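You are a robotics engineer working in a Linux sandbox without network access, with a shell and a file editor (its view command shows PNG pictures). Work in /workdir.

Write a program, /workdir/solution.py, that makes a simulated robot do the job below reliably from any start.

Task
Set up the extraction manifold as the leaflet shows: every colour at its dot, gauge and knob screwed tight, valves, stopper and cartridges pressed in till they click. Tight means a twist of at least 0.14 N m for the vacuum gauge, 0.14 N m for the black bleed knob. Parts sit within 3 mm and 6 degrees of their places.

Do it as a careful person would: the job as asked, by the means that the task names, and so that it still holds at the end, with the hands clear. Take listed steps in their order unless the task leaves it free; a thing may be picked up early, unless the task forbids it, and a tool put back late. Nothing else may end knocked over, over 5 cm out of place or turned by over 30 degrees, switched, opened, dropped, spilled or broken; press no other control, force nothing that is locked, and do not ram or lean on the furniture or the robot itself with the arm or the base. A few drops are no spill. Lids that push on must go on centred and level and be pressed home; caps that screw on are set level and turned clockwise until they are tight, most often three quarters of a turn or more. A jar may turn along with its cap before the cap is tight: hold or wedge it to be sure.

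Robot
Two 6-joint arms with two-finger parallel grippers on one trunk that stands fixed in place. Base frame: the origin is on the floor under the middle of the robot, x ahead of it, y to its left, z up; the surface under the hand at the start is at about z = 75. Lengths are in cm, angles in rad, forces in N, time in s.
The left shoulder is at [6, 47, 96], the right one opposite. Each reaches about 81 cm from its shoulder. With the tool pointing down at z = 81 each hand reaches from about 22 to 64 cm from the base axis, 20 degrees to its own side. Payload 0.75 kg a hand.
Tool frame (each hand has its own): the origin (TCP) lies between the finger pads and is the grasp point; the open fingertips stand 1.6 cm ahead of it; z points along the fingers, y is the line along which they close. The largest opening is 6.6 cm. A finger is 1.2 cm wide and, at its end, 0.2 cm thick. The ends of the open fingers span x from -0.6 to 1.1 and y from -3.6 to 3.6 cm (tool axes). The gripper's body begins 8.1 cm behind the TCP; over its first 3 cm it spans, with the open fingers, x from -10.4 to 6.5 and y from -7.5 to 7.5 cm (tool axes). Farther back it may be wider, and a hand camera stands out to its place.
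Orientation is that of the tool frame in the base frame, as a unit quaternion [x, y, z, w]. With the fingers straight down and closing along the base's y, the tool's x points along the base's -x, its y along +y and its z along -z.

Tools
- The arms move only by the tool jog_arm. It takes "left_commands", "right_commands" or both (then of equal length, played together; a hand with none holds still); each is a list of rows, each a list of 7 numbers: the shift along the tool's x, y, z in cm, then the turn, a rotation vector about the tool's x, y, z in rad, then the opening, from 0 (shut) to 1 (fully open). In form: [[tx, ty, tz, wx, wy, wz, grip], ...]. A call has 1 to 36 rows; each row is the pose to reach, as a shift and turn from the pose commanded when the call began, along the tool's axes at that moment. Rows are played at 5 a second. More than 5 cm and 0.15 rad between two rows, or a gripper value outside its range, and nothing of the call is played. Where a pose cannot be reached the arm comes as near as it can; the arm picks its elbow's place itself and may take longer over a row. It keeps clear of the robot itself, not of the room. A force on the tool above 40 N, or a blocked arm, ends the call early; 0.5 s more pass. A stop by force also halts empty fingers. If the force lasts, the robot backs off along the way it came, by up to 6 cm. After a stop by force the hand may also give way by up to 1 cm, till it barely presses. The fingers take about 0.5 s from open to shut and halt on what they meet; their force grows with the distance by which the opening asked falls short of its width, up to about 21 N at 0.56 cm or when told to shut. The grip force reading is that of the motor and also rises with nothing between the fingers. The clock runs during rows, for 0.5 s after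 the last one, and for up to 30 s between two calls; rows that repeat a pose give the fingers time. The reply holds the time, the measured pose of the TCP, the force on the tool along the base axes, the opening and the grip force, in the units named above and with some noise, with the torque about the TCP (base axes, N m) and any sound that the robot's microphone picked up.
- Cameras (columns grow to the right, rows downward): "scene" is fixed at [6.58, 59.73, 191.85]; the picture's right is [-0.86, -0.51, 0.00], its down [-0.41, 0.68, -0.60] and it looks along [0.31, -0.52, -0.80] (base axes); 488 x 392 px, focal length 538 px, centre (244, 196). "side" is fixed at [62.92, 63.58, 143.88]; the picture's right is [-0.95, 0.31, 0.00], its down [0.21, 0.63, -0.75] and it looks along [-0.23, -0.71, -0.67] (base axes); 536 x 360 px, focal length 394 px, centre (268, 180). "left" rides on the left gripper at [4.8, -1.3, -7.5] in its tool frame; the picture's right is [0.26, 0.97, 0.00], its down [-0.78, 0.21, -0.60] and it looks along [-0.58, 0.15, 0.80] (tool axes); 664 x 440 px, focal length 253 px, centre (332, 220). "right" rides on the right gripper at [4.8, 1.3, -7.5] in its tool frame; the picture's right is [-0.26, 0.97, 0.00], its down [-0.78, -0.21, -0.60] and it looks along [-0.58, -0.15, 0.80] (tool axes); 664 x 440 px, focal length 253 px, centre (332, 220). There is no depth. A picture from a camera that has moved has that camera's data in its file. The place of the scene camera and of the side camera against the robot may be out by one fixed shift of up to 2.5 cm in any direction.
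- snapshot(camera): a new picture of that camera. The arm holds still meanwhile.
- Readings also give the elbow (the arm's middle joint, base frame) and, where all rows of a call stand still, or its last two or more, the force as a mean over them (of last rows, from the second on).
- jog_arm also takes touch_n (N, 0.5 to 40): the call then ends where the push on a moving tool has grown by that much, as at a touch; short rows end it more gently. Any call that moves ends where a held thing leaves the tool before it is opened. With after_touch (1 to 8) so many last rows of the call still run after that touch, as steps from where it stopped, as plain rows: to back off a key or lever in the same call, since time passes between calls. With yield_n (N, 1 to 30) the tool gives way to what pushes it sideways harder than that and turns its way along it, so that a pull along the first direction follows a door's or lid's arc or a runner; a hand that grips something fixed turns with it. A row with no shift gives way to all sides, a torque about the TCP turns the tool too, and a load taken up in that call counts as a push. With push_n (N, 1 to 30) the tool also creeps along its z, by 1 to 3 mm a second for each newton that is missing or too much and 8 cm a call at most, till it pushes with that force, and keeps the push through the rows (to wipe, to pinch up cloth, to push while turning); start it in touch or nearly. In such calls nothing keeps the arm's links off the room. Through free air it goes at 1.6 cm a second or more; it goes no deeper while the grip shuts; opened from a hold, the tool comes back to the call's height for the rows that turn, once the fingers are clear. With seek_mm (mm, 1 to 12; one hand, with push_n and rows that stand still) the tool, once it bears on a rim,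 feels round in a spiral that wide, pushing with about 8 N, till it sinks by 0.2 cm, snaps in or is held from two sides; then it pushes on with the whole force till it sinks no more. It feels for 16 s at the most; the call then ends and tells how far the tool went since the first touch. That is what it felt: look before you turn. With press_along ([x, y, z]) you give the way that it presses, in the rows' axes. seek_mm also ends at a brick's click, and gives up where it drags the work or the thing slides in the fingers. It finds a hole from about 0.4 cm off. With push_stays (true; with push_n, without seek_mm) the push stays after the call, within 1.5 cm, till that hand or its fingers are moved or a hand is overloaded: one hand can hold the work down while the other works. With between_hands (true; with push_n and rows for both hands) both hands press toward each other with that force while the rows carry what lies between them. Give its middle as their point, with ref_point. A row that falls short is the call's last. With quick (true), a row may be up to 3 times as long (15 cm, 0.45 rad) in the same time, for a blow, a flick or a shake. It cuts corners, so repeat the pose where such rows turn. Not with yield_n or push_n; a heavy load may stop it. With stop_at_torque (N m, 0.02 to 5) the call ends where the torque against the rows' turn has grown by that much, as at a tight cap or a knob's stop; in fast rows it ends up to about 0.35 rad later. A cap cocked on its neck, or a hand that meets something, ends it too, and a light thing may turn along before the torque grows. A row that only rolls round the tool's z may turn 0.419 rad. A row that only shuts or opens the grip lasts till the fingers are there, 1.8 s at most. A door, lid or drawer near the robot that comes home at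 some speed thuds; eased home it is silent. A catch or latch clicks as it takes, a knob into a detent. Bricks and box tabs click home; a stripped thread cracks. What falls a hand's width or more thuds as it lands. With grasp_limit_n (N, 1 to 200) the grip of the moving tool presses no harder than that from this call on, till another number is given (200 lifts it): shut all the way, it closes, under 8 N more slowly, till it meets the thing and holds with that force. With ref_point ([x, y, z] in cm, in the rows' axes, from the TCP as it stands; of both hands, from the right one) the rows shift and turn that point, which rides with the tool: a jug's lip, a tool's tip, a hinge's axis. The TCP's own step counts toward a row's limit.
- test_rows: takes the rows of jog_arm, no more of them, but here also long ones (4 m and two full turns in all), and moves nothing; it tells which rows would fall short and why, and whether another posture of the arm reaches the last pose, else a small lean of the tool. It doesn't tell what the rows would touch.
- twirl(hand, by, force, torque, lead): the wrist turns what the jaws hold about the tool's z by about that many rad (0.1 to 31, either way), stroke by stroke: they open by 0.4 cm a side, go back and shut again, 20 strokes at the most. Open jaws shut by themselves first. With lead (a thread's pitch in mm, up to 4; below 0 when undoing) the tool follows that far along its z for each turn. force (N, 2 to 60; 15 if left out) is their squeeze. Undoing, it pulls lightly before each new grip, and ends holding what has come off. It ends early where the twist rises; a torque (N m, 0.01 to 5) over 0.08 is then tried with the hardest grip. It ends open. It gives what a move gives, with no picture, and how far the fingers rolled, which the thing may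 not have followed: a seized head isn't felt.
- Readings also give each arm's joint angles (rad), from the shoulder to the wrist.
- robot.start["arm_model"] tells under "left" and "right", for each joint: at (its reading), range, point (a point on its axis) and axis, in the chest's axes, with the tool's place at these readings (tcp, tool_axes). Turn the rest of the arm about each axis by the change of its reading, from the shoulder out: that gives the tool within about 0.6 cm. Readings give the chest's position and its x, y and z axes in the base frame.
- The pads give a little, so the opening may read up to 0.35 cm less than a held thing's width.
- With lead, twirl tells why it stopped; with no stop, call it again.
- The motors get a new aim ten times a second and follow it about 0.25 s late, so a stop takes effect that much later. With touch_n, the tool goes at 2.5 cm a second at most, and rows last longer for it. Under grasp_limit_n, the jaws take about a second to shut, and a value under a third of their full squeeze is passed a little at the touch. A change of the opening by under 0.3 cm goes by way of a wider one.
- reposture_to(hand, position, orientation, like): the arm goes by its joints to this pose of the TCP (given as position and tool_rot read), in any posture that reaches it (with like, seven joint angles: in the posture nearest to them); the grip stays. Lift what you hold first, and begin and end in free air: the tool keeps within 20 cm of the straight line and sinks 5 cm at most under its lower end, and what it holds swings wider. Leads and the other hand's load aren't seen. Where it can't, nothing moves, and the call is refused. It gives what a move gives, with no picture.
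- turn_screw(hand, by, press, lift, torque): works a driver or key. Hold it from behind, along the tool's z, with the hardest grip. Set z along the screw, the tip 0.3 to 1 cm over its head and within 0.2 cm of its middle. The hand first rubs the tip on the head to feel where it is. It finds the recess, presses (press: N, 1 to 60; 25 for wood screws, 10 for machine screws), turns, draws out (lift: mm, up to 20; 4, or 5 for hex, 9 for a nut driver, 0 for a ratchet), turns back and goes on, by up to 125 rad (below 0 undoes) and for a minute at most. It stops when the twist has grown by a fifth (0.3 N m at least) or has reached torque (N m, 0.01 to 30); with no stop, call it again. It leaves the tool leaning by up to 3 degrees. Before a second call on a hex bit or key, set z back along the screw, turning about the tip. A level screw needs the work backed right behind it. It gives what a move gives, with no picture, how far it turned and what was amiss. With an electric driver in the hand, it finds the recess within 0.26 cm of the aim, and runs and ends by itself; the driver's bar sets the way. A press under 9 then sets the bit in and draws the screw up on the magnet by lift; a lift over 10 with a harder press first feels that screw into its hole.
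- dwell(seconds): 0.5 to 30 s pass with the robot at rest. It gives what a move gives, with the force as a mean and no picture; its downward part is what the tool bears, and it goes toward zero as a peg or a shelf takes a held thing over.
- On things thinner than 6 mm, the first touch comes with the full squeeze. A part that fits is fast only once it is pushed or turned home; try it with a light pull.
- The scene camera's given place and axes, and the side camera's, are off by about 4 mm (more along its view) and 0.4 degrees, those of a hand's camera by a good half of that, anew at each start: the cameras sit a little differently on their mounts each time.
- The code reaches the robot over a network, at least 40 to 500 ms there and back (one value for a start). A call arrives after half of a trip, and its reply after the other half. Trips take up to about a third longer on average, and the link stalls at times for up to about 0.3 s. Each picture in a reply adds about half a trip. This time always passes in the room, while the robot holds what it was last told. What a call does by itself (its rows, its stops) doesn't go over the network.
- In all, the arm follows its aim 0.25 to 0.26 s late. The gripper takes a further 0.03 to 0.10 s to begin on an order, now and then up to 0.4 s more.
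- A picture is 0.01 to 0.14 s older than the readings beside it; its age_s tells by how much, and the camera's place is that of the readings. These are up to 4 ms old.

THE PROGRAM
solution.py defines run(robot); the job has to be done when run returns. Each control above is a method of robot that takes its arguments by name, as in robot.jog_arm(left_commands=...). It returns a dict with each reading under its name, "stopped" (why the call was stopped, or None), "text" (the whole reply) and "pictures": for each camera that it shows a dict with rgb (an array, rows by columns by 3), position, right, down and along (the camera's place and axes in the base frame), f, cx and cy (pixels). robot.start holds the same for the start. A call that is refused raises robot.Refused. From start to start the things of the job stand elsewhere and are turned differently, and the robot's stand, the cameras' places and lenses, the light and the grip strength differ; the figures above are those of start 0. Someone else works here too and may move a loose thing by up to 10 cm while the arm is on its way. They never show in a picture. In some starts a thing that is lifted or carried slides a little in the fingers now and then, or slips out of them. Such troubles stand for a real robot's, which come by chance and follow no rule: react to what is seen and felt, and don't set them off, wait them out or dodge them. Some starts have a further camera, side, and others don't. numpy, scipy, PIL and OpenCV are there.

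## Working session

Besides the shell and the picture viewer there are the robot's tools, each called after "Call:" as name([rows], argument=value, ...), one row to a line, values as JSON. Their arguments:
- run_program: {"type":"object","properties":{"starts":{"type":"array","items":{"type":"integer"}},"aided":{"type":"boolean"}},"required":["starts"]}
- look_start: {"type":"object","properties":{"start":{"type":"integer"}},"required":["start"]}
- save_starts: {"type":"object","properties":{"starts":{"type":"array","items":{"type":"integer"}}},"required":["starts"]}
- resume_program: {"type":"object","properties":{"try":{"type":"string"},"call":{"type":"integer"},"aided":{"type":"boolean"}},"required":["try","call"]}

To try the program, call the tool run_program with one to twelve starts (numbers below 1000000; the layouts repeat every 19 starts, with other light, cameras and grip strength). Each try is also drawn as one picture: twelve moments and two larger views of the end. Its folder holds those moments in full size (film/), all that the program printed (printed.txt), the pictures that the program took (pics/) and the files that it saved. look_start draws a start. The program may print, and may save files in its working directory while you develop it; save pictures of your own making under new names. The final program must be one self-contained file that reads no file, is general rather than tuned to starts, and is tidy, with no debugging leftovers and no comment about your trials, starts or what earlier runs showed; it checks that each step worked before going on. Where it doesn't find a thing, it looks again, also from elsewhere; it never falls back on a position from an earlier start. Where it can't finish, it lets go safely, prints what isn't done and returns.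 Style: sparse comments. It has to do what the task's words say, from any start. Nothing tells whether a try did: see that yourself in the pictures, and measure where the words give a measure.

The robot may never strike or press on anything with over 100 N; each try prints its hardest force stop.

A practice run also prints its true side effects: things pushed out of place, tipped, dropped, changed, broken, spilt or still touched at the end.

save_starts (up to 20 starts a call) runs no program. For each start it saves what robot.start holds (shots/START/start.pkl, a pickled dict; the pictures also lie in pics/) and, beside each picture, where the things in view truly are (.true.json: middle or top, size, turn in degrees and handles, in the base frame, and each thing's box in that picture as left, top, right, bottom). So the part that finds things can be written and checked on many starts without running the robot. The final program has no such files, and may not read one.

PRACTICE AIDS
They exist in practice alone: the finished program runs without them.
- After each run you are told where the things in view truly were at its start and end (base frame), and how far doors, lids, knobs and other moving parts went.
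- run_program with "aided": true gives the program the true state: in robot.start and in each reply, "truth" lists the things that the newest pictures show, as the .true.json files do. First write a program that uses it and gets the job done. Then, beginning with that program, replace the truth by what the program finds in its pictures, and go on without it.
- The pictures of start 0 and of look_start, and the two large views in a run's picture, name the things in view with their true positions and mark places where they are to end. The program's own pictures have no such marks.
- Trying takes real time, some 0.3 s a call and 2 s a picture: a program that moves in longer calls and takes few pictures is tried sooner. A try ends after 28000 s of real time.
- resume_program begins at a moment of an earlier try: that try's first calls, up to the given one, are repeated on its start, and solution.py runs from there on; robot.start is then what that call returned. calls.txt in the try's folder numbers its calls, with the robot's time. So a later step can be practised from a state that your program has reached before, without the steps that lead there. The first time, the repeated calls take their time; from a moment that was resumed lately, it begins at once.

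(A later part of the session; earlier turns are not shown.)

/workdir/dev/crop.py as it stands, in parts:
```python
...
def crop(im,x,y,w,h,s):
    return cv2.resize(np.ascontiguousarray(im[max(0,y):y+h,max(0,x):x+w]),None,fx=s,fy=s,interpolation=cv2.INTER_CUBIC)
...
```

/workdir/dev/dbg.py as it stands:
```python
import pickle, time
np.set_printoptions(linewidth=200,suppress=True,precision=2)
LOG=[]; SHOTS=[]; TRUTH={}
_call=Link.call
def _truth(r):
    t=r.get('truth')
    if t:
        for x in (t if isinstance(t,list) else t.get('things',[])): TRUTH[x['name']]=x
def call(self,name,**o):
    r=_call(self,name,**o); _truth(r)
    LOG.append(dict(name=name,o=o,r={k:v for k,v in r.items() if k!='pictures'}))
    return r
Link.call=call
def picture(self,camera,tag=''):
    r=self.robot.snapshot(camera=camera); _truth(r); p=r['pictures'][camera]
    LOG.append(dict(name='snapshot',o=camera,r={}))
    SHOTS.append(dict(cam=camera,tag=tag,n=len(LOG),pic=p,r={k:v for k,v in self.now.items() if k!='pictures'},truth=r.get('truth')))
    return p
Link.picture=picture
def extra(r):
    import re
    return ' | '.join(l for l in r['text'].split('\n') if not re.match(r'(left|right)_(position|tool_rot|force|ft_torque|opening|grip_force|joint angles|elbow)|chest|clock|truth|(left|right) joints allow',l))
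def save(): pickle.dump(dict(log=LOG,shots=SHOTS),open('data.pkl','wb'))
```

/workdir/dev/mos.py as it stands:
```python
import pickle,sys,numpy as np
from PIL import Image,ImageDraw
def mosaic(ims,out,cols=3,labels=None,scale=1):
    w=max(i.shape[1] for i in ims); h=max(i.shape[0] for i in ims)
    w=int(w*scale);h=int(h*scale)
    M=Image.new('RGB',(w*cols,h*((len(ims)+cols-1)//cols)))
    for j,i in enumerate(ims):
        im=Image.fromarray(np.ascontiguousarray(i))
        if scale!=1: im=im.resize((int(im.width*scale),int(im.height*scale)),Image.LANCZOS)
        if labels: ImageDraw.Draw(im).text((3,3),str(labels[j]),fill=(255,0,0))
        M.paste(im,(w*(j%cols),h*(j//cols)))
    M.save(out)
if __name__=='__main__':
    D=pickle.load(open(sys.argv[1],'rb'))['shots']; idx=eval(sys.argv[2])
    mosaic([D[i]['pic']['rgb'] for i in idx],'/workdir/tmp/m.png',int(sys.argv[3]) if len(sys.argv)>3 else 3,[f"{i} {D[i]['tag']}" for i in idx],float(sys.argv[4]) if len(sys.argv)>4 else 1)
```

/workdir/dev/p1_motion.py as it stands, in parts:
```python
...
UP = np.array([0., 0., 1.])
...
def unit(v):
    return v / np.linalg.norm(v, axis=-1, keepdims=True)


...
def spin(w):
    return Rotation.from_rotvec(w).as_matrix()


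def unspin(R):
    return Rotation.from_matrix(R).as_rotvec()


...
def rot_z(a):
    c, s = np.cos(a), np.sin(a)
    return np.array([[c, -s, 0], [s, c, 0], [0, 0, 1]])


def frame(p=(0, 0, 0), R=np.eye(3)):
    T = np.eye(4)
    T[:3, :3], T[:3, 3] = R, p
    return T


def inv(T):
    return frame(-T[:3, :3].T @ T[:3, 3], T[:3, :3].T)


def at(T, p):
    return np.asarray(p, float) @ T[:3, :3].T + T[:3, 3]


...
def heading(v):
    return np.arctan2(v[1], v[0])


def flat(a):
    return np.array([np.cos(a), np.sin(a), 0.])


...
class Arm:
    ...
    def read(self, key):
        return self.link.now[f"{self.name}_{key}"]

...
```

```bash
cd /workdir
cat > dev/p2_vision.py <<'EOF'


# ---------------------------------------------------------------- solid models

class Solid:
    """A box (half sizes) or an upright cylinder (radius, radius, half height) in its own frame."""

    def __init__(self, round_, T, half, colour, weight=1., opaque=True):
        self.round, self.T, self.half = round_, T, np.array(half, float)
        self.colour, self.weight, self.opaque = np.array(colour, float), weight, opaque

    def moved(self, T):
        return Solid(self.round, T @ self.T, self.half, self.colour, self.weight, self.opaque)

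    def edges(self, eye, f):
        """Points and tangents along its edges and outline, some four pixels apart."""
        e, (a, b, c) = at(inv(self.T), eye), self.half
        gap = 4 * max(np.linalg.norm(e), 5.) / f
        points, tangents = [], []

        def line(p, axis, half):
            n = int(np.clip(2 * half / gap, 1, 36))
            t = np.eye(3)[axis]
            points.append(p + np.outer((np.arange(n) + 0.5) / n * 2 - 1, t) * half)
            tangents.append(np.tile(t, (n, 1)))

        if self.round:
            n = int(np.clip(2 * np.pi * a / gap, 10, 40))
            ring = np.arange(n) * 2 * np.pi / n
            out = np.c_[np.cos(ring), np.sin(ring), np.zeros(n)]
            for s in (1, -1) if c > 0.02 else (1,):
                seen = (s * e[2] > c) | (out @ e > a)
                points.append((out * a + [0, 0, s * c])[seen])
                tangents.append(np.cross(UP, out)[seen])
            if c > 0.1 and np.hypot(*e[:2]) > a * 1.05:
                for s in (1, -1):
                    line(a * flat(heading(e) + s * np.arccos(a / np.hypot(*e[:2]))), 2, c)
        else:
            for axis in range(3):
                i, j = (axis + 1) % 3, (axis + 2) % 3
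                for si in (1, -1):
                    for sj in (1, -1):
                        if si * e[i] > self.half[i] or sj * e[j] > self.half[j]:
                            p = np.zeros(3)
                            p[i], p[j] = si * self.half[i], sj * self.half[j]
                            line(p, axis, self.half[axis])
        if not points:
            return np.zeros((0, 3)), np.zeros((0, 3))
        return at(self.T, np.vstack(points)), np.vstack(tangents) @ self.T[:3, :3].T

    def hit(self, eye, rays):
        """Distance along each ray to the solid (inf for a miss) and how far the face there looks up."""
        e, d = at(inv(self.T), eye), rays @ self.T[:3, :3]
        d = np.where(np.abs(d) < 1e-9, 1e-9, d)
        near = -e / d - self.half / np.abs(d)
        far = -e / d + self.half / np.abs(d)
        if self.round:
            a, b = (d[:, :2] ** 2).sum(1), d[:, :2] @ e[:2]
            square = b * b - a * (e[:2] @ e[:2] - self.half[0] ** 2)
            root = np.sqrt(np.maximum(square, 0))
            near[:, 0] = near[:, 1] = np.where(square > 0, (-b - root) / a, np.inf)
            far[:, 0] = far[:, 1] = (-b + root) / a
        t, face = near.max(1), near.argmax(1)
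        return np.where((t < far.min(1)) & (t > 0), t, np.inf), np.abs(self.T[2, face])


def box(x, y, z, colour, weight=1., opaque=True):
    x, y, z = (np.array((-v, v) if np.isscalar(v) else v, float) for v in (x, y, z))
    return Solid(False, frame([x.mean(), y.mean(), z.mean()]), np.abs(np.diff([x, y, z])[:, 0]) / 2,
                 colour, weight, opaque)


def drum(x, y, z, radius, colour, weight=1., opaque=True):
    return Solid(True, frame([x, y, np.mean(z)]), [radius, radius, (z[1] - z[0]) / 2], colour, weight, opaque)


def spot(x, y, z, radius, colour, weight=1.):
    return drum(x, y, (z - 0.01, z + 0.01), radius, colour, weight)


def rod(a, b, radius, colour, weight=1.):
    a, b = np.array(a, float), np.array(b, float)
    z = unit(b - a)
    return Solid(True, frame((a + b) / 2, np.c_[np.cross(UP, z), UP, z]),
                 [radius, radius, np.linalg.norm(b - a) / 2], colour, weight)


def placed(solids, T, weight=1.):
    out = [s.moved(T) for s in solids]
    for s in out:
        s.weight *= weight
    return out


def trace(solids, eye, rays):
    """Distance, index and expected colour of what each ray meets."""
    depth, which = np.full(len(rays), np.inf), np.full(len(rays), -1)
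    colour = np.tile(np.array(BENCH, float), (len(rays), 1))
    clear = []
    for k, s in enumerate(solids):
        to = s.T[:3, 3] - eye
        maybe = np.flatnonzero(to @ to - (rays @ to) ** 2 < s.half @ s.half)
        if not len(maybe):
            continue
        t, up = s.hit(eye, rays[maybe])
        if not s.opaque:
            clear.append((s, maybe, t))
            continue
        front = t < depth[maybe]
        i = maybe[front]
        depth[i], which[i], colour[i] = t[front], k, np.outer(0.78 + 0.22 * up[front], s.colour)
    for s, maybe, t in clear:
        colour[maybe[t < depth[maybe]]] *= s.colour
    return depth, which, colour


# ---------------------------------------------------------------- pictures

class Shot:
    """A picture with its colours scaled to the bench, its camera, and the pixels that fingers leave free."""

    def __init__(self, picture):
        rgb = np.asarray(picture["rgb"], np.float32)
        self.f, self.centre = picture["f"], np.array([picture["cx"], picture["cy"]]) - 0.5
        u, _, vt = np.linalg.svd(np.c_[picture["right"], picture["down"], picture["along"]])
        self.T = frame(picture["position"], u @ vt)
        coarse = cv2.resize(rgb, None, fx=0.125, fy=0.125, interpolation=cv2.INTER_AREA).reshape(-1, 3)
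        light = coarse.mean(1)
        pale = (light >= np.percentile(light, 55)) & (np.ptp(coarse, axis=1) < 0.35 * light)
        white = np.median(coarse[pale] if pale.sum() > 20 else coarse, axis=0)
        self.rgb = cv2.GaussianBlur(rgb / white * np.array(BENCH, np.float32), (0, 0), 0.7)
        self.free = np.ones(rgb.shape[:2], np.uint8)

    def pixels(self, C, points):
        p = at(inv(C), points)
        return p[..., :2] / np.maximum(p[..., 2:], 0.5) * self.f + self.centre

    def rays(self, C, uv):
        uv = np.atleast_2d(uv)
        return unit(np.c_[(uv - self.centre) / self.f, np.ones(len(uv))]) @ C[:3, :3].T

    def on_level(self, C, uv, z):
        d = self.rays(C, uv)
        return C[:3, 3] + d * ((z - C[2, 3]) / np.minimum(d[:, 2], -1e-3))[:, None]

    def sees(self, uv, margin=3):
        h, w = self.free.shape
        u, v = np.round(uv).astype(int).T
        inside = (u >= margin) & (v >= margin) & (u < w - margin) & (v < h - margin)
        return inside & (self.free[np.clip(v, 0, h - 1), np.clip(u, 0, w - 1)] > 0)

    def sample(self, uv, image=None):
        uv = np.asarray(uv, np.float32)
        flat_uv = uv.reshape(-1, 2)
        n = len(flat_uv)
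        grid = np.resize(flat_uv, (-(-max(n, 1) // 512), 512, 2))
        image = self.rgb if image is None else image
        out = cv2.remap(image, grid, None, cv2.INTER_LINEAR, borderMode=cv2.BORDER_REPLICATE)
        return out.reshape(-1, *image.shape[2:])[:n].reshape(*uv.shape[:-1], *image.shape[2:])


class Outline:
    """The edges of solids that a camera at C should see, with the colour step expected across each."""

    def __init__(self, shot, C, solids, least=0.12):
        eye, parts = C[:3, 3], []
        for k, s in enumerate(solids):
            if s.weight > 0:
                p, t = s.edges(eye, shot.f)
                parts.append(np.c_[p, t, np.full(len(p), k), np.arange(len(p))])
        rows = np.vstack(parts)
        rows = rows[((rows[:, :3] - eye) @ C[:3, 2] > 2) & shot.sees(shot.pixels(C, rows[:, :3]))]
        points, owner = rows[:, :3], rows[:, 6].astype(int)
        uv = shot.pixels(C, points)
        along = shot.pixels(C, points + 0.01 * rows[:, 3:6]) - uv
        normal = unit(along[:, ::-1] * [1, -1] + 1e-12)
        reach = np.linalg.norm(points - eye, axis=1)
        offsets = np.array([-1.8, -0.35, 0.35, 1.8])
        depth, which, colour = trace(solids, eye, shot.rays(C, (uv + offsets[:, None, None] * normal).reshape(-1, 2)))
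        depth, which, colour = depth.reshape(4, -1), which.reshape(4, -1), colour.reshape(4, -1, 3)
        step = colour[2] - colour[1]
        size = np.linalg.norm(step, axis=1)
        clean = np.linalg.norm(colour[0] - colour[1], axis=1) + np.linalg.norm(colour[3] - colour[2], axis=1)
        clear = np.array([not s.opaque for s in solids])[owner]
        keep = (size > least) & (clean < 0.5 * size) & (depth[1:3].min(0) > reach - 0.12 - 0.004 * reach) & \
            ((which[1:3] == owner).any(0) | clear)
        self.points, self.normal, self.owner, self.index = points[keep], normal[keep], owner[keep], rows[keep, 7]
        self.step, self.size = unit(step[keep]), size[keep]
        self.weight = np.array([s.weight for s in solids])[self.owner] * np.minimum(1, self.size / 0.4)

    def measure(self, shot, uv, window):
        """Offset along each normal to the matching edge in the picture, and how clear that edge is."""
        s = np.arange(-window - 1, window + 1.01, 0.5)
        line = uv[:, None] + s[:, None] * self.normal[:, None]
        side = self.normal[:, None, ::-1] * [1, -1]
        profile = (shot.sample(line) + shot.sample(line + side) + shot.sample(line - side)) / 3
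        rise = profile[:, 2:] - profile[:, :-2]
        s = s[1:-1]
        slope = (rise * self.step[:, None]).sum(2)
        match = slope * np.clip(slope / (np.linalg.norm(rise, axis=2) + 1e-6), 0, 1) ** 2 / self.size[:, None]
        peak = (slope[:, 1:-1] >= slope[:, :-2]) & (slope[:, 1:-1] > slope[:, 2:])
        merit = np.minimum(match[:, 1:-1], 0.22) * peak * np.exp(-0.5 * (s[1:-1] / (0.8 * window)) ** 2)
        k, i = merit.argmax(1) + 1, np.arange(len(uv))
        a, b, c = slope[i, k - 1], slope[i, k], slope[i, k + 1]
        offset = s[k] + 0.25 * np.clip((a - c) / np.minimum(a - 2 * b + c, -1e-6), -1, 1)
        found = uv + offset[:, None] * self.normal
        clarity = np.clip((match[i, k] - 0.03) / 0.1, 0, 1) * (merit.max(1) > 0) * shot.sees(found)
        return offset, clarity

    def best_shift(self, shot, uv, span, turns=(0.,)):
        """The shift and turn in the picture at which the outline fits best, as new pixel places."""
        pick = np.argsort(-self.weight * (0.5 + np.arange(len(uv)) * 0.618 % 1))[:260]
        stride = 2 if span > 10 else 1
        soft = cv2.GaussianBlur(shot.rgb, (0, 0), 0.6 * stride)
        grid = np.arange(-span, span + 1, stride)
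        shifts = np.stack(np.meshgrid(grid, grid), -1).reshape(-1, 2)
        middle, best = uv.mean(0), (-np.inf, uv)
        for turn in turns:
            R = rot_z(turn)[:2, :2]
            turned = (uv - middle) @ R.T + middle
            spots, across = turned[pick] + shifts[:, None], stride * 0.5 * self.normal[pick] + 0.6 * self.normal[pick]
            rise = shot.sample(spots + across, soft) - shot.sample(spots - across, soft)
            slope = (rise * self.step[pick]).sum(2)
            match = slope * (slope / (np.linalg.norm(rise, axis=2) + 1e-6)) ** 2 / self.size[pick]
            score = np.clip(match, -0.1, 0.3) @ self.weight[pick]
            score = score * (1 - 0.15 * (shifts ** 2).sum(1) / span ** 2)
            if score.max() > best[0]:
                best = (score.max(), turned + shifts[score.argmax()])
        return best[1]


def nudged(T, x, pivot):
    """T shifted by x[:3] and turned by x[3:] about the pivot, all along base axes."""
    R = spin(x[3:])
    return frame(pivot + x[:3] + R @ (T[:3, 3] - pivot), R @ T[:3, :3])


class Fit:
    """Moves a body, within the given spreads, until its edges lie on those of the picture."""

    def __init__(self, shot, C, body, T, spread, pivot=None, span=0, others=(), axes=np.eye(3)):
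        pivot = T[:3, 3] if pivot is None else pivot
        spread, x = np.maximum(spread, 1e-5), np.zeros(6)
        self.T, self.share, self.count, self.error = T, 0., 0., np.inf

        def pose(x):
            return nudged(T, np.r_[axes @ x[:3], axes @ x[3:]], pivot)

        def slopes(x, local):
            uv = shot.pixels(C, at(pose(x), local))
            return uv, np.stack([shot.pixels(C, at(pose(x + 1e-4 * e), local)) - uv for e in np.eye(6)], -1) / 1e-4

        for window in ([0] if span else []) + [5, 3, 2, 1.5]:
            self.outline = line = Outline(shot, C, placed(body, pose(x)) + placed(others, np.eye(4), 0.))
            if len(line.points) < 12:
                return
            local = at(inv(pose(x)), line.points)
            uv, J = slopes(x, local)
            if not window:
                wide = min(0.1, 2 * np.linalg.norm(spread[3:]) / 3 ** 0.5)
                n = int(wide * np.linalg.norm(uv - uv.mean(0), axis=1).std() * 2 / 4)
                goal = line.best_shift(shot, uv, span, np.linspace(-wide, wide, 2 * n + 1) if n else (0.,))
                J = J.reshape(-1, 6) * np.sqrt(6. / len(uv))
                x = np.linalg.solve(J.T @ J + np.diag(spread ** -2.), J.T @ (goal - uv).ravel() * np.sqrt(6. / len(uv)))
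                continue
            offset, clarity = line.measure(shot, uv, window)
            J = (J * line.normal[:, :, None]).sum(1)
            dx, left = np.zeros(6), offset
            for scale in (window, window / 2, max(window / 4, 0.5), max(window / 5, 0.45)):
                w = line.weight * clarity / (1 + (left / scale) ** 2) ** 2 / 0.9 ** 2
                self.information = J.T @ (J * w[:, None])
                dx = np.linalg.solve(self.information + np.diag(spread ** -2.), J.T @ (w * offset) - x / spread ** 2)
                left = offset - J @ dx
            x = x + dx
        self.good = (np.abs(left) < 0.9) * clarity
        self.T, self.x, self.left = pose(x), x, left
        self.doubt = np.sqrt(np.diag(np.linalg.inv(self.information + np.diag(spread ** -2.))))
        self.count = float(self.good @ line.weight)
        self.share = self.count / line.weight.sum()
        self.error = float(np.sqrt((self.good * left ** 2).sum() / max(self.good.sum(), 1)))
EOF
cat > dev/models0.py <<'EOF'
BENCH=(0.72,0.72,0.70)
WHITE,STEEL,BRASS,SLATE,DARK=(0.76,0.75,0.76),(0.58,0.58,0.6),(0.62,0.45,0.15),(0.21,0.23,0.27),(0.14,0.14,0.14)
HUES={"red":(0.62,0.15,0.14),"yellow":(0.72,0.58,0.16),"green":(0.17,0.45,0.22),"blue":(0.15,0.28,0.6),"purple":(0.4,0.19,0.53),"black":DARK}
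P=dict(pitch=3.0,
 l_x=11.6,l_y=5.2,l_z0=0.8,l_z1=1.4,l_bx=9.3,l_by=1.5,l_bz=2.6,l_pr=0.58,l_pz=3.5,l_hr=0.25,l_hz=3.3,l_dy=-3.3,l_dr=0.75,
 r_x=10.5,r_y=4.1,r_z=0.4,r_tx=10.2,r_ty=2.1,r_tz=6.0,r_th=0.4,r_hr=0.87,r_dy=-1.45,r_dr=0.48,r_ez=8.6,r_ex=9.9,r_mz=3.0,r_hy=0.0,
 v_r=0.8,v_z0=0.95+1.0,v_z1=3.2,v_nr=0.55,v_top=4.0,v_hr=0.22,v_hz=3.85,vh_y=1.2,vh_z=1.6,vh_x=11.0,vh_fx=12.5,vh_fz=0.3,s_r=0.62,s_z0=1.8,s_z1=3.2,
 c_r=0.7,c_z0=4.2,c_z1=6.1,c_fr=1.03,c_top=7.15,c_ft=0.15,c_hr=0.58,ch_y=1.3,ch_z=3.2,ch_x=9.3,ch_fx=10.8,
 t_r=0.79,t_z0=6.2,t_z1=8.2,t_top=9.2,th_y=1.4,th_z=3.2,th_x=9.3,th_fx=10.8,
 g_r=2.0,g_z0=1.7,g_z1=3.9,g_dr=1.85,k_r=1.3,k_z0=1.6,k_z1=3.1,gs_x0=-9.,gs_x1=2.,gs_y=1.8,gs_z=0.3,k_x=-6.,k_y=0.,gs_yc=0.,
 b_x=11.3,b_y=4.9,b_z0=0.3,b_z1=11.,f_x=10.2,f_y=3.8,f_r=0.65,f_z=0.3,p_g=16.6,p_k=15.6,p_h=0.9,p_z=7.,p_hz=0.9,s_rr=0.4,s_top=9.2,p_r=0.42,d_z=2.0,d_r=0.5,barb=3.2,c_off=0.5)
def slots(P): return (np.arange(6)-2.5)*P['pitch']
def m_lid(P):
    S=[box(P['l_x'],P['l_y'],(P['l_z0'],P['l_z1']),WHITE,0.5),box(P['l_bx'],P['l_by'],(P['l_z1'],P['l_bz']),WHITE,0.5)]
    for x,c in zip(slots(P),HUES.values()):
        S+=[spot(x,P['l_dy'],P['l_z1'],P['l_dr'],c),drum(x,0,(P['l_bz'],P['l_pz']),P['l_pr'],STEEL),spot(x,0,P['l_pz'],P['l_hr'],DARK)]
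    return S
def m_rack(P):
    S=[box(P['r_x'],P['r_y'],(0,P['r_z']),WHITE,0.5),box(P['r_ex'],P['r_ty'],(P['r_tz']-P['r_th'],P['r_tz']),WHITE,0.5),box(P['r_ex'],P['r_ty'],(P['r_mz']-P['r_th'],P['r_mz']),WHITE,0.5)]
    S+=[box((s*P['r_ex'],s*P['r_tx']),P['r_ty'],(P['r_z'],P['r_ez']),WHITE,0.5) for s in (1,-1)]
    for x,c in zip(slots(P),HUES.values()):
        S+=[spot(x,P['r_dy'],P['r_tz'],P['r_dr'],c),spot(x,P['r_hy'],P['r_tz'],P['r_hr'],(0.45,0.44,0.44))]
    return S
def m_valves(P):
    S=[box(P['vh_x'],P['vh_y'],(P['vh_fz'],P['vh_z']),SLATE),box(P['vh_fx'],P['vh_y'],(0,P['vh_fz']),SLATE)]
    for k,c in enumerate(['green','red','black','purple','yellow','blue']):
        x=(k-2.5)*3.8
        if c=='black': S+=[drum(x,0,(P['s_z0'],P['s_z1']),P['s_r'],DARK)]
        else: S+=[drum(x,0,(P['v_z0'],P['v_z1']),P['v_r'],HUES[c]),drum(x,0,(P['v_z1'],P['v_top']),P['v_nr'],WHITE),spot(x,0,P['v_top'],P['v_hr'],(0.3,0.3,0.3),0.3)]
    return S
def m_carts(P):
    S=[box(P['ch_x'],P['ch_y'],(P['vh_fz'],P['ch_z']),SLATE),box(P['ch_fx'],P['ch_y'],(0,P['vh_fz']),SLATE)]
    for k,c in enumerate(['purple','green','yellow','blue','red']):
        x=(k-2)*3.8
        S+=[drum(x,0,(P['ch_z'],P['c_z0']),P['c_r'],(.66,.66,.66)),drum(x,0,(P['c_z0'],P['c_z1']),P['c_r'],HUES[c]),drum(x,0,(P['c_z1'],P['c_top']-P['c_ft']),P['c_r'],(.66,.66,.66)),drum(x,0,(P['c_top']-P['c_ft'],P['c_top']),P['c_fr'],(.7,.7,.7)),spot(x,0,P['c_top'],P['c_hr'],(0.35,0.35,0.35))]
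    return S
def m_tubes(P):
    S=[box(P['th_x'],P['th_y'],(P['vh_fz'],P['th_z']),SLATE),box(P['th_fx'],P['th_y'],(0,P['vh_fz']),SLATE)]
    for k,c in enumerate(['yellow','blue','purple','red','green']):
        S+=[drum((k-2)*3.8,0,(P['t_z0'],P['t_z1']),P['t_r'],np.array(HUES[c])*0.85)]
    return S
def m_stand(P):
    return [box((P['gs_x0'],P['gs_x1']),(P['gs_yc']-P['gs_y'],P['gs_yc']+P['gs_y']),(0,P['gs_z']),SLATE),drum(0,0,(P['g_z0'],P['g_z1']),P['g_r'],(.5,.5,.5)),spot(0,0,P['g_z1'],P['g_dr'],(.85,.85,.87)),drum(P['k_x'],P['k_y'],(P['k_z0'],P['k_z1']),P['k_r'],(.15,.15,.15))]
def m_chamber(P):
    S=[box(P['b_x'],P['b_y'],(P['b_z0'],P['b_z1']),(0.78,0.86,0.84),0.6,False)]
    S+=[drum(a*P['f_x'],b*P['f_y'],(0,P['f_z']),P['f_r'],(.33,.33,.33)) for a in (1,-1) for b in (1,-1)]
    h=P['p_h']; z=P['p_z']
    for s,x in ((1,P['p_g']),(-1,-P['p_k'])):
        S+=[box((x-h,x+h),h,(z-P['p_hz'],z+P['p_hz']),BRASS),drum(x,0,(z+P['p_hz'],P['s_top']),P['s_rr'],BRASS),rod([s*(P['b_x']+0.5),0,z],[x-s*h,0,z],P['p_r'],BRASS),rod([s*P['b_x'],0,z],[s*(P['b_x']+0.5),0,z],0.8,BRASS,0)]
    S+=[rod([-P['p_k'],h,z],[-P['p_k'],P['barb'],z],0.38,BRASS,0.3)]
    S+=[rod([x,-P['b_y']-0.01,P['d_z']],[x,-P['b_y']+0.01,P['d_z']],P['d_r'],np.array(c)*0.6+0.18) for x,c in zip(slots(P),HUES.values())]
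    return S
EOF
cat > dev/vlib.py <<'EOF'
import os
for f in ('p1_motion.py','p2_vision.py','models0.py'): exec(open('/workdir/dev/'+f).read())
import pickle,json
from mos import mosaic
np.set_printoptions(linewidth=200,suppress=True,precision=2)
def darkmask(shot,pic):
    g=cv2.GaussianBlur(pic['rgb'].astype(np.float32),(0,0),1)
    return g
def overlay(shot,C,solids,pic,s=3,crop=None,fit=None):
    im=cv2.resize(pic['rgb'],None,fx=s,fy=s,interpolation=cv2.INTER_CUBIC)
    im=(255*(im/255.)**0.75).astype(np.uint8)
    o=fit.outline if fit is not None else Outline(shot,C,solids,0.02)
    uv=shot.pixels(C,o.points)
    for k,p in enumerate((uv+0.5)*s-0.5):
        col=(0,255,0) if fit is None or fit.good[k]>0.5 else (255,0,0)
        cv2.circle(im,(int(round(p[0])),int(round(p[1]))),1,col,-1)
    if crop:
        c=((uv.min(0)+uv.max(0))/2*s).astype(int) if len(uv) else np.array([0,0])
        x=int(np.clip(c[0]-crop[0]//2,0,im.shape[1]-crop[0]));y=int(np.clip(c[1]-crop[1]//2,0,im.shape[0]-crop[1]))
        im=im[y:y+crop[1],x:x+crop[0]]
    return im
EOF
cat > dev/a3.py <<'EOF'
from vlib import *
D=pickle.load(open('../runs/005_start0/data.pkl','rb'))['shots']
M={}
for h in ('left','right'):
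    a=np.array([d['pic']['rgb'].max(2) for d in D if d['cam']==h]); m=(np.percentile(a,85,axis=0)<95).astype(np.uint8)
    M[h]=1-cv2.dilate(m,np.ones((7,7)))
pickle.dump(M,open('../tmp/masks.pkl','wb'))
rad=np.radians
OB=dict(lid=(m_lid,frame([65,11.6,75],rot_z(rad(-91)))),rack=(m_rack,frame([64.5,-13.2,75],rot_z(rad(87)))),valves=(m_valves,frame([57.5,-33,75])),carts=(m_carts,frame([57.5,-40.5,75])),tubes=(m_tubes,frame([57,28.5,75])),stand=(m_stand,frame([53.3,20,75])),ch=(m_chamber,frame([37.6,-6,75],rot_z(rad(60)))@frame([-.5,0,0])))
ims=[]
for i in [0,9,14,18,22,26,30,36]:
    d=D[i]; s=Shot(d['pic']); s.free=M[d['cam']]
    sol=sum([placed(m(P),T) for m,T in OB.values()],[])
    ims.append(overlay(s,s.T,sol,d['pic'],1))
    print(i,[ (t['centre']) for t in (d['truth'] if isinstance(d['truth'],list) else d['truth']['things']) if 'rack' in t['name']])
mosaic(ims,'../tmp/m.png',3)
EOF
cd dev; python3 a3.py
```

```text
0 [[64.5, -13.2, 79.3]]
9 [[64.5, -13.2, 79.3]]
14 [[64.5, -13.2, 79.3]]
18 [[64.5, -13.2, 79.3]]
22 [[64.5, -13.2, 79.3]]
26 [[64.5, -13.2, 79.3]]
30 [[64.5, -13.2, 79.3]]
36 [[58.7, -12.5, 79.3]]
```

View /workdir/tmp/m.png

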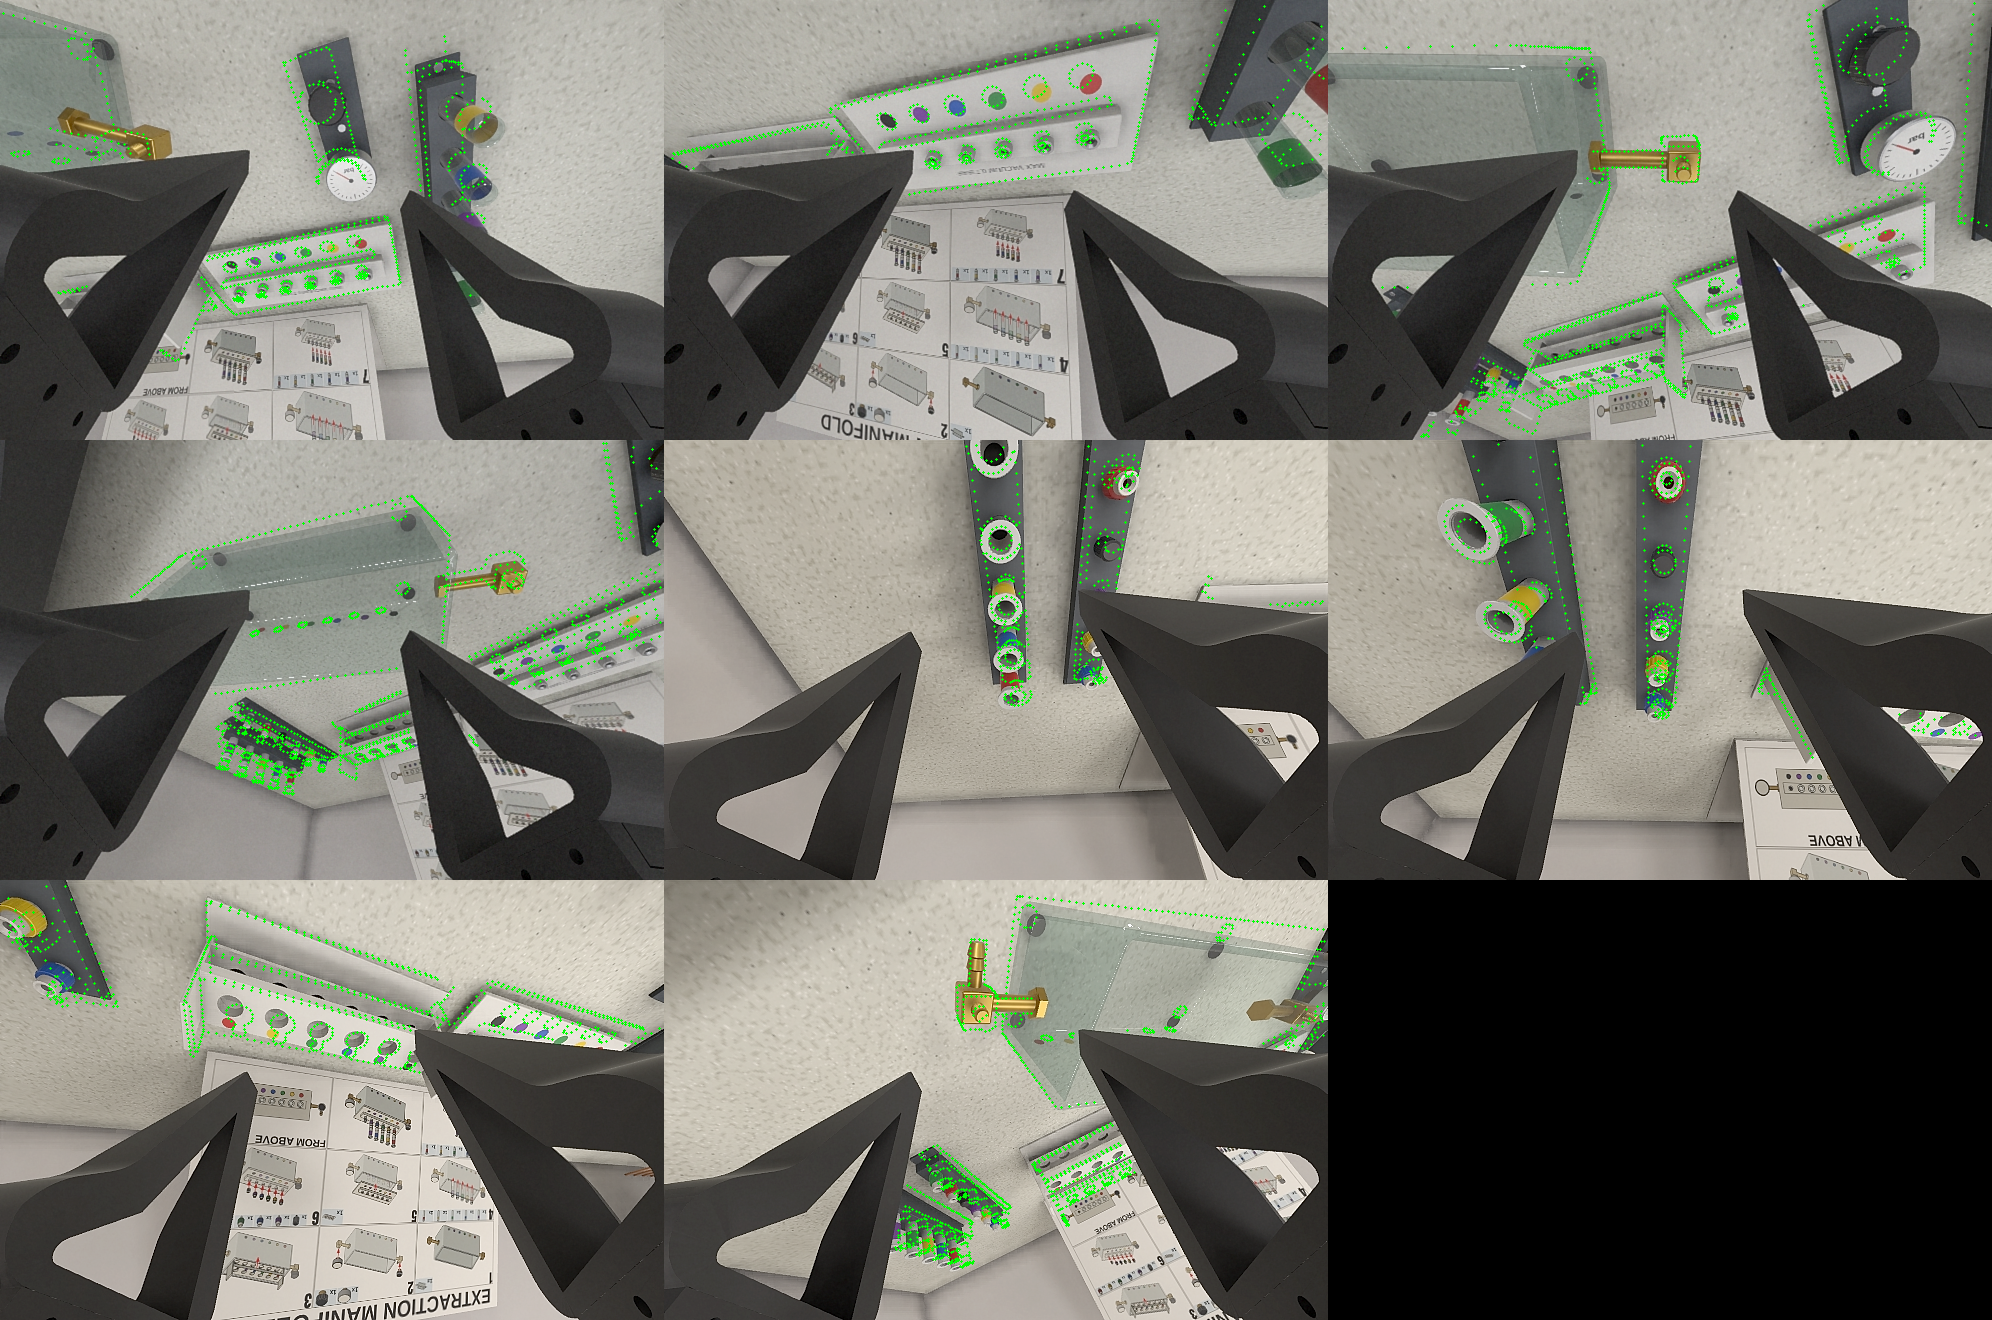

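```bash
cd /workdir/dev; cat > ba.py <<'EOF'
from vlib import *
rad=np.radians
def bundle(shots,build,P,free,sig,wins,prior=(0.5,0.05),verbose=True):
    """shots: dicts with s (Shot), C, pivot, key; build(P,key)->solids"""
    P0=dict(P)
    for win in wins:
        n=len(free); H=np.diag([1/sig.get(k,0.4)**2 for k in free]); g=np.array([(P0[k]-P[k])/sig.get(k,0.4)**2 for k in free])
        cache={}; rec=[]
        for d in shots:
            key=d['key']
            if key not in cache:
                sol=build(P,key); A=lambda S:(np.array([s.T for s in S]),np.array([s.half for s in S]))
                cache[key]=(sol,A(sol),[A(build({**P,k:P[k]+1e-3},key)) for k in free])
            sol,(T0,h0),pert=cache[key]; s=d['s']
            x=d.setdefault('x',np.zeros(6)); C=nudged(s.T,x,d['pivot'])
            o=Outline(s,C,sol,0.07); uv=s.pixels(C,o.points); k=o.owner
            u=np.einsum('nji,nj->ni',T0[k,:3,:3],o.points-T0[k,:3,3])/h0[k]
            off,cl=o.measure(s,uv,win)
            Jp=np.stack([((s.pixels(C,np.einsum('nij,nj->ni',T[k,:3,:3],u*h[k])+T[k,:3,3])-uv)*o.normal).sum(1)/1e-3 for T,h in pert],1)
            Jc=np.stack([((s.pixels(nudged(s.T,x+1e-4*e,d['pivot']),o.points)-uv)*o.normal).sum(1)/1e-4 for e in np.eye(6)],1)
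            rec.append((d,Jp,Jc,off,cl*o.weight,off.copy()))
        pc=np.diag([prior[0]**-2]*3+[prior[1]**-2]*3)
        for sc in (win*0.7,win/2,max(win/3,0.5)):
            HH=H.copy(); gg=g.copy(); tmp=[]
            for d,Jp,Jc,off,w0,res in rec:
                w=w0/(1+(res/sc)**2)**2
                Hc=np.linalg.inv(Jc.T@(Jc*w[:,None])+pc); B=Jp.T@(Jc*w[:,None]); gc=Jc.T@(w*off)-pc@d['x']
                HH+=Jp.T@(Jp*w[:,None])-B@Hc@B.T; gg+=Jp.T@(w*off)-B@Hc@gc; tmp.append((Hc,B,gc))
            dp=np.linalg.solve(HH,gg); dcs=[]
            for (d,Jp,Jc,off,w0,res),(Hc,B,gc) in zip(rec,tmp):
                dc=Hc@(gc-B.T@dp); res[:]=off-Jp@dp-Jc@dc; dcs.append(dc); d['sd']=np.sqrt(np.diag(Hc))
        for k,v in zip(free,dp): P[k]+=v
        for (d,Jp,Jc,off,w0,res),dc in zip(rec,dcs):
            d['x']=d['x']+dc; d['share']=((abs(res)<0.8)*w0).sum()/max(1e-6,w0.sum()); d['C']=nudged(d['s'].T,d['x'],d['pivot'])
        if verbose: print(win,'share',np.mean([d['share'] for d in shots]).round(3),flush=True)
    return dict(zip(free,np.sqrt(np.diag(np.linalg.inv(HH)))))
def world(P,key):
    OB=[(m_lid,frame([65+P['lx'],11.6+P['ly'],75],rot_z(rad(-91+P['la'])))),(m_rack,frame([64.5+P['rx'],-13.2+P['ry'],75],rot_z(rad(87+P['ra'])))),(m_valves,frame([57.5,-33,75])),(m_carts,frame([57.5,-40.5,75])),(m_tubes,frame([57,28.5,75])),(m_stand,frame([P['gx'],P['gy'],75])),(m_chamber,frame([37.6+P['cx'],-6+P['cy'],75],rot_z(rad(60+P['ca'])))@frame([-(P['p_g']-P['p_k'])/2,0,0]))]
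    if key=='moved': OB[1]=(m_rack,frame([58.7+P['rx2'],-12.5+P['ry2'],75],rot_z(rad(87+P['ra']))))
    return sum([placed(m(P),T) for m,T in OB],[])
def load(path='../runs/005_start0/data.pkl'):
    D=pickle.load(open(path,'rb'))['shots']; M=pickle.load(open('../tmp/masks.pkl','rb')); out=[]
    for i,d in enumerate(D):
        s=Shot(d['pic']); s.free=M[d['cam']]
        tr=d['truth'] if isinstance(d['truth'],list) else d['truth']['things']
        rk=[t['centre'][0] for t in tr if 'rack' in t['name']]
        out.append(dict(i=i,s=s,pivot=np.array(d['r'][d['cam']+'_position']),key='moved' if rk and rk[0]<60 else 'a',pic=d['pic'],cam=d['cam'],r=d['r']))
    return out
if __name__=='__main__':
    P.update(lx=0,ly=0,la=0,rx=0,ry=0,ra=0,rx2=0,ry2=0,cx=0,cy=0,ca=0,gx=53.3,gy=20.,vh_y=1.6,ch_y=1.6,th_y=1.6,g_z1=4.6,g_z0=2.4,k_z1=3.7,k_z0=2.2,t_z0=5.9,t_z1=7.9)
    S=load()
    for d in S:
        f=Fit(d['s'],d['s'].T,world(P,d['key']),np.eye(4),np.array([.5]*3+[.04]*3),d['pivot'],span=20)
        E=inv(f.T); d['x']=np.r_[at(E,d['pivot'])-d['pivot'],unspin(E[:3,:3])]
    free=[k for k in P if k!='c_off']
    sig=dict(lx=.03,ly=.03,la=.3,rx=.03,ry=.03,ra=.3,rx2=.05,ry2=.05,cx=.03,cy=.03,ca=.3,l_x=.03,l_y=.03,l_pz=.03,r_x=.03,r_y=.03,r_ez=.03,b_z1=.03,b_y=.03,v_top=.03,c_top=.03)
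    sd=bundle(S,world,P,free,sig,[8,8,6,6,5,4,4,3,3,2,2,1.5])
    print(' '.join(f'{k}={P[k]:.2f}({sd[k]*100:.0f})' for k in free))
    for d in S: print(d['i'],d['cam'][0],d['x'][:3],np.degrees(d['x'][3:]),round(d['share'],2),d['sd'][:3].max().round(2))
    pickle.dump((P,[d['x'] for d in S]),open('../tmp/ba.pkl','wb'))
EOF
time python3 ba.py
```

```text
8 share 0.581
8 share 0.673
6 share 0.798
6 share 0.819
5 share 0.843
4 share 0.849
4 share 0.85
3 share 0.865
3 share 0.846
2 share 0.886
2 share 0.893
1.5 share 0.904
pitch=3.20(0) l_x=11.59(1) l_y=5.22(1) l_z0=-0.26(3) l_z1=1.47(1) l_bx=9.93(3) l_by=1.45(1) l_bz=2.67(1) l_pr=0.61(0) l_pz=3.47(1) l_hr=0.42(0) l_hz=3.30(40) l_dy=-3.19(1) l_dr=0.68(0) r_x=10.49(2) r_y=4.07(1) r_z=0.34(2) r_tx=10.24(2) r_ty=1.87(2) r_tz=6.56(2) r_th=0.40(4) r_hr=0.87(1) r_dy=-1.45(3) r_dr=0.43(1) r_ez=8.56(2) r_ex=9.87(2) r_mz=2.30(4) r_hy=-0.02(2) v_r=0.81(0) v_z0=2.02(1) v_z1=3.16(1) v_nr=0.58(0) v_top=3.95(1) v_hr=0.21(2) v_hz=3.85(40) vh_y=1.60(0) vh_z=1.55(1) vh_x=11.20(1) vh_fx=12.38(1) vh_fz=0.31(1) s_r=0.70(1) s_z0=1.61(4) s_z1=3.11(3) c_r=0.79(0) c_z0=4.32(1) c_z1=6.30(1) c_fr=1.05(0) c_top=7.08(1) c_ft=0.08(2) c_hr=0.62(0) ch_y=1.59(0) ch_z=3.11(1) ch_x=9.28(1) ch_fx=10.48(1) t_r=0.81(0) t_z0=6.56(1) t_z1=8.35(1) t_top=9.20(40) th_y=1.59(0) th_z=3.32(1) th_x=9.28(1) th_fx=10.48(1) g_r=2.10(1) g_z0=1.92(2) g_z1=3.78(1) g_dr=1.93(1) k_r=1.40(1) k_z0=1.71(4) k_z1=2.89(2) gs_x0=-9.51(1) gs_x1=2.47(1) gs_y=1.98(0) gs_z=0.50(1) k_x=-5.87(1) k_y=-0.47(1) gs_yc=-0.01(1) b_x=11.27(1) b_y=4.89(1) b_z0=0.49(3) b_z1=10.88(1) f_x=9.80(1) f_y=3.60(1) f_r=0.68(0) f_z=0.32(2) p_g=16.50(1) p_k=15.70(1) p_h=0.86(0) p_z=6.13(1) p_hz=0.97(1) s_rr=0.39(1) s_top=8.04(3) p_r=0.49(0) d_z=1.85(2) d_r=0.46(1) barb=2.98(3) lx=0.00(1) ly=-0.04(1) la=0.49(4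) rx=-0.02(1) ry=0.04(1) ra=-0.27(7) rx2=-0.04(2) ry2=0.03(2) cx=0.00(1) cy=0.02(1) ca=-0.45(2) gx=53.02(1) gy=20.51(1)
0 l [-0.34  0.24  0.19] [-3.6   1.04  1.52] 0.87 0.02
1 l [-0.32  0.26  0.18] [-3.45  0.94  1.85] 0.89 0.01
2 l [0.02 0.39 0.19] [-3.21  1.08  1.87] 0.88 0.01
3 l [0.12 1.16 0.13] [-2.42  0.45  3.07] 0.94 0.02
4 l [-0.39 -0.11  0.19] [-3.43  0.66  1.7 ] 0.92 0.02
5 l [-0.34  0.24  0.13] [-3.7   0.36  1.23] 0.94 0.05
6 l [-0.24 -0.08  0.21] [-3.4  -0.01  1.9 ] 0.95 0.02
7 l [0.08 0.55 0.17] [-3.32  0.42  1.87] 0.9 0.01
8 l [-0.19  0.75  0.08] [-2.79  0.07  2.73] 0.94 0.02
9 l [-0.26  0.52  0.15] [-3.44  0.86  1.2 ] 0.89 0.03
10 l [-0.31  0.4   0.2 ] [-3.46  0.59  1.23] 0.91 0.03
11 l [-0.29  0.39  0.19] [-3.51  0.47  1.25] 0.91 0.02
12 l [-0.17  0.41  0.23] [-0.83 -1.1   2.71] 0.64 0.04
13 l [-0.03 -0.01  0.38] [-3.25  0.7   1.45] 0.92 0.02
14 l [-0.28  0.28  0.26] [-3.19  1.89  1.13] 0.88 0.01
15 l [0.12 0.3  0.26] [-2.93  2.05  1.11] 0.93 0.02
16 l [-0.28  0.17  0.31] [-2.94  1.45  2.07] 0.94 0.02
17 l [ 0.28 -0.02  0.25] [-2.8   1.89  1.08] 0.88 0.03
18 l [-0.32  0.3   0.29] [-2.68  2.41  0.99] 0.92 0.02
19 l [0.09 0.3  0.27] [-2.54  2.4   0.72] 0.9 0.04
20 l [0.33 0.01 0.44] [-2.31  2.2   1.49] 0.97 0.04
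21 l [-0.35  0.3   0.26] [-2.63  2.2   1.65] 0.91 0.03
22 r [-0.1   0.02 -0.29] [0.83 0.26 2.7 ] 0.97 0.02
23 r [ 0.03 -0.13 -0.27] [0.21 0.21 2.54] 0.91 0.01
24 r [ 0.03  0.17 -0.27] [0.35 0.16 2.57] 0.94 0.01
25 r [ 0.05 -0.04 -0.38] [-0.88  0.07  2.07] 0.95 0.01
26 r [-0.1   0.01 -0.28] [0.99 0.37 2.7 ] 0.94 0.01
27 r [ 0.01  0.15 -0.3 ] [0.44 0.15 2.54] 0.98 0.01
28 r [ 0.03 -0.06 -0.34] [-0.76 -0.09  2.04] 0.93 0.01
29 r [ 0.05 -0.14 -0.28] [0.15 0.19 2.56] 0.9 0.01
30 r [ 0.05 -0.04 -0.27] [-0.11  0.08  2.7 ] 0.85 0.06
31 r [-0.27  0.37 -0.13] [-2.65 -2.46  1.74] 0.53 0.03
32 r [ 0.07 -0.23 -0.2 ] [-0.17 -0.01  2.66] 0.87 0.05
33 r [ 0.13  0.18 -0.15] [ 0.11 -0.09  2.7 ] 0.93 0.03
34 r [-0.11 -0.12 -0.2 ] [0.72 0.77 2.58] 0.92 0.03
35 r [ 0.04 -0.2  -0.12] [0.56 0.75 2.59] 0.85 0.04
36 r [-0.04  0.07 -0.26] [ 0.04 -0.17  2.41] 0.92 0.03
37 r [ 0.01  0.17 -0.17] [0.73 0.76 2.54] 0.93 0.03
38 r [-0.07 -0.18 -0.2 ] [0.7  0.79 2.81] 0.96 0.03
39 r [-0.05  0.05 -0.16] [0.46 0.48 2.74] 0.92 0.03
40 r [ 0.19 -0.11 -0.16] [0.29 0.25 2.71] 0.96 0.03
41 r [ 0.18  0.04 -0.13] [0.48 0.23 2.68] 0.98 0.07
real	0m27.385s
user	0m29.156s
sys	0m0.380s
```

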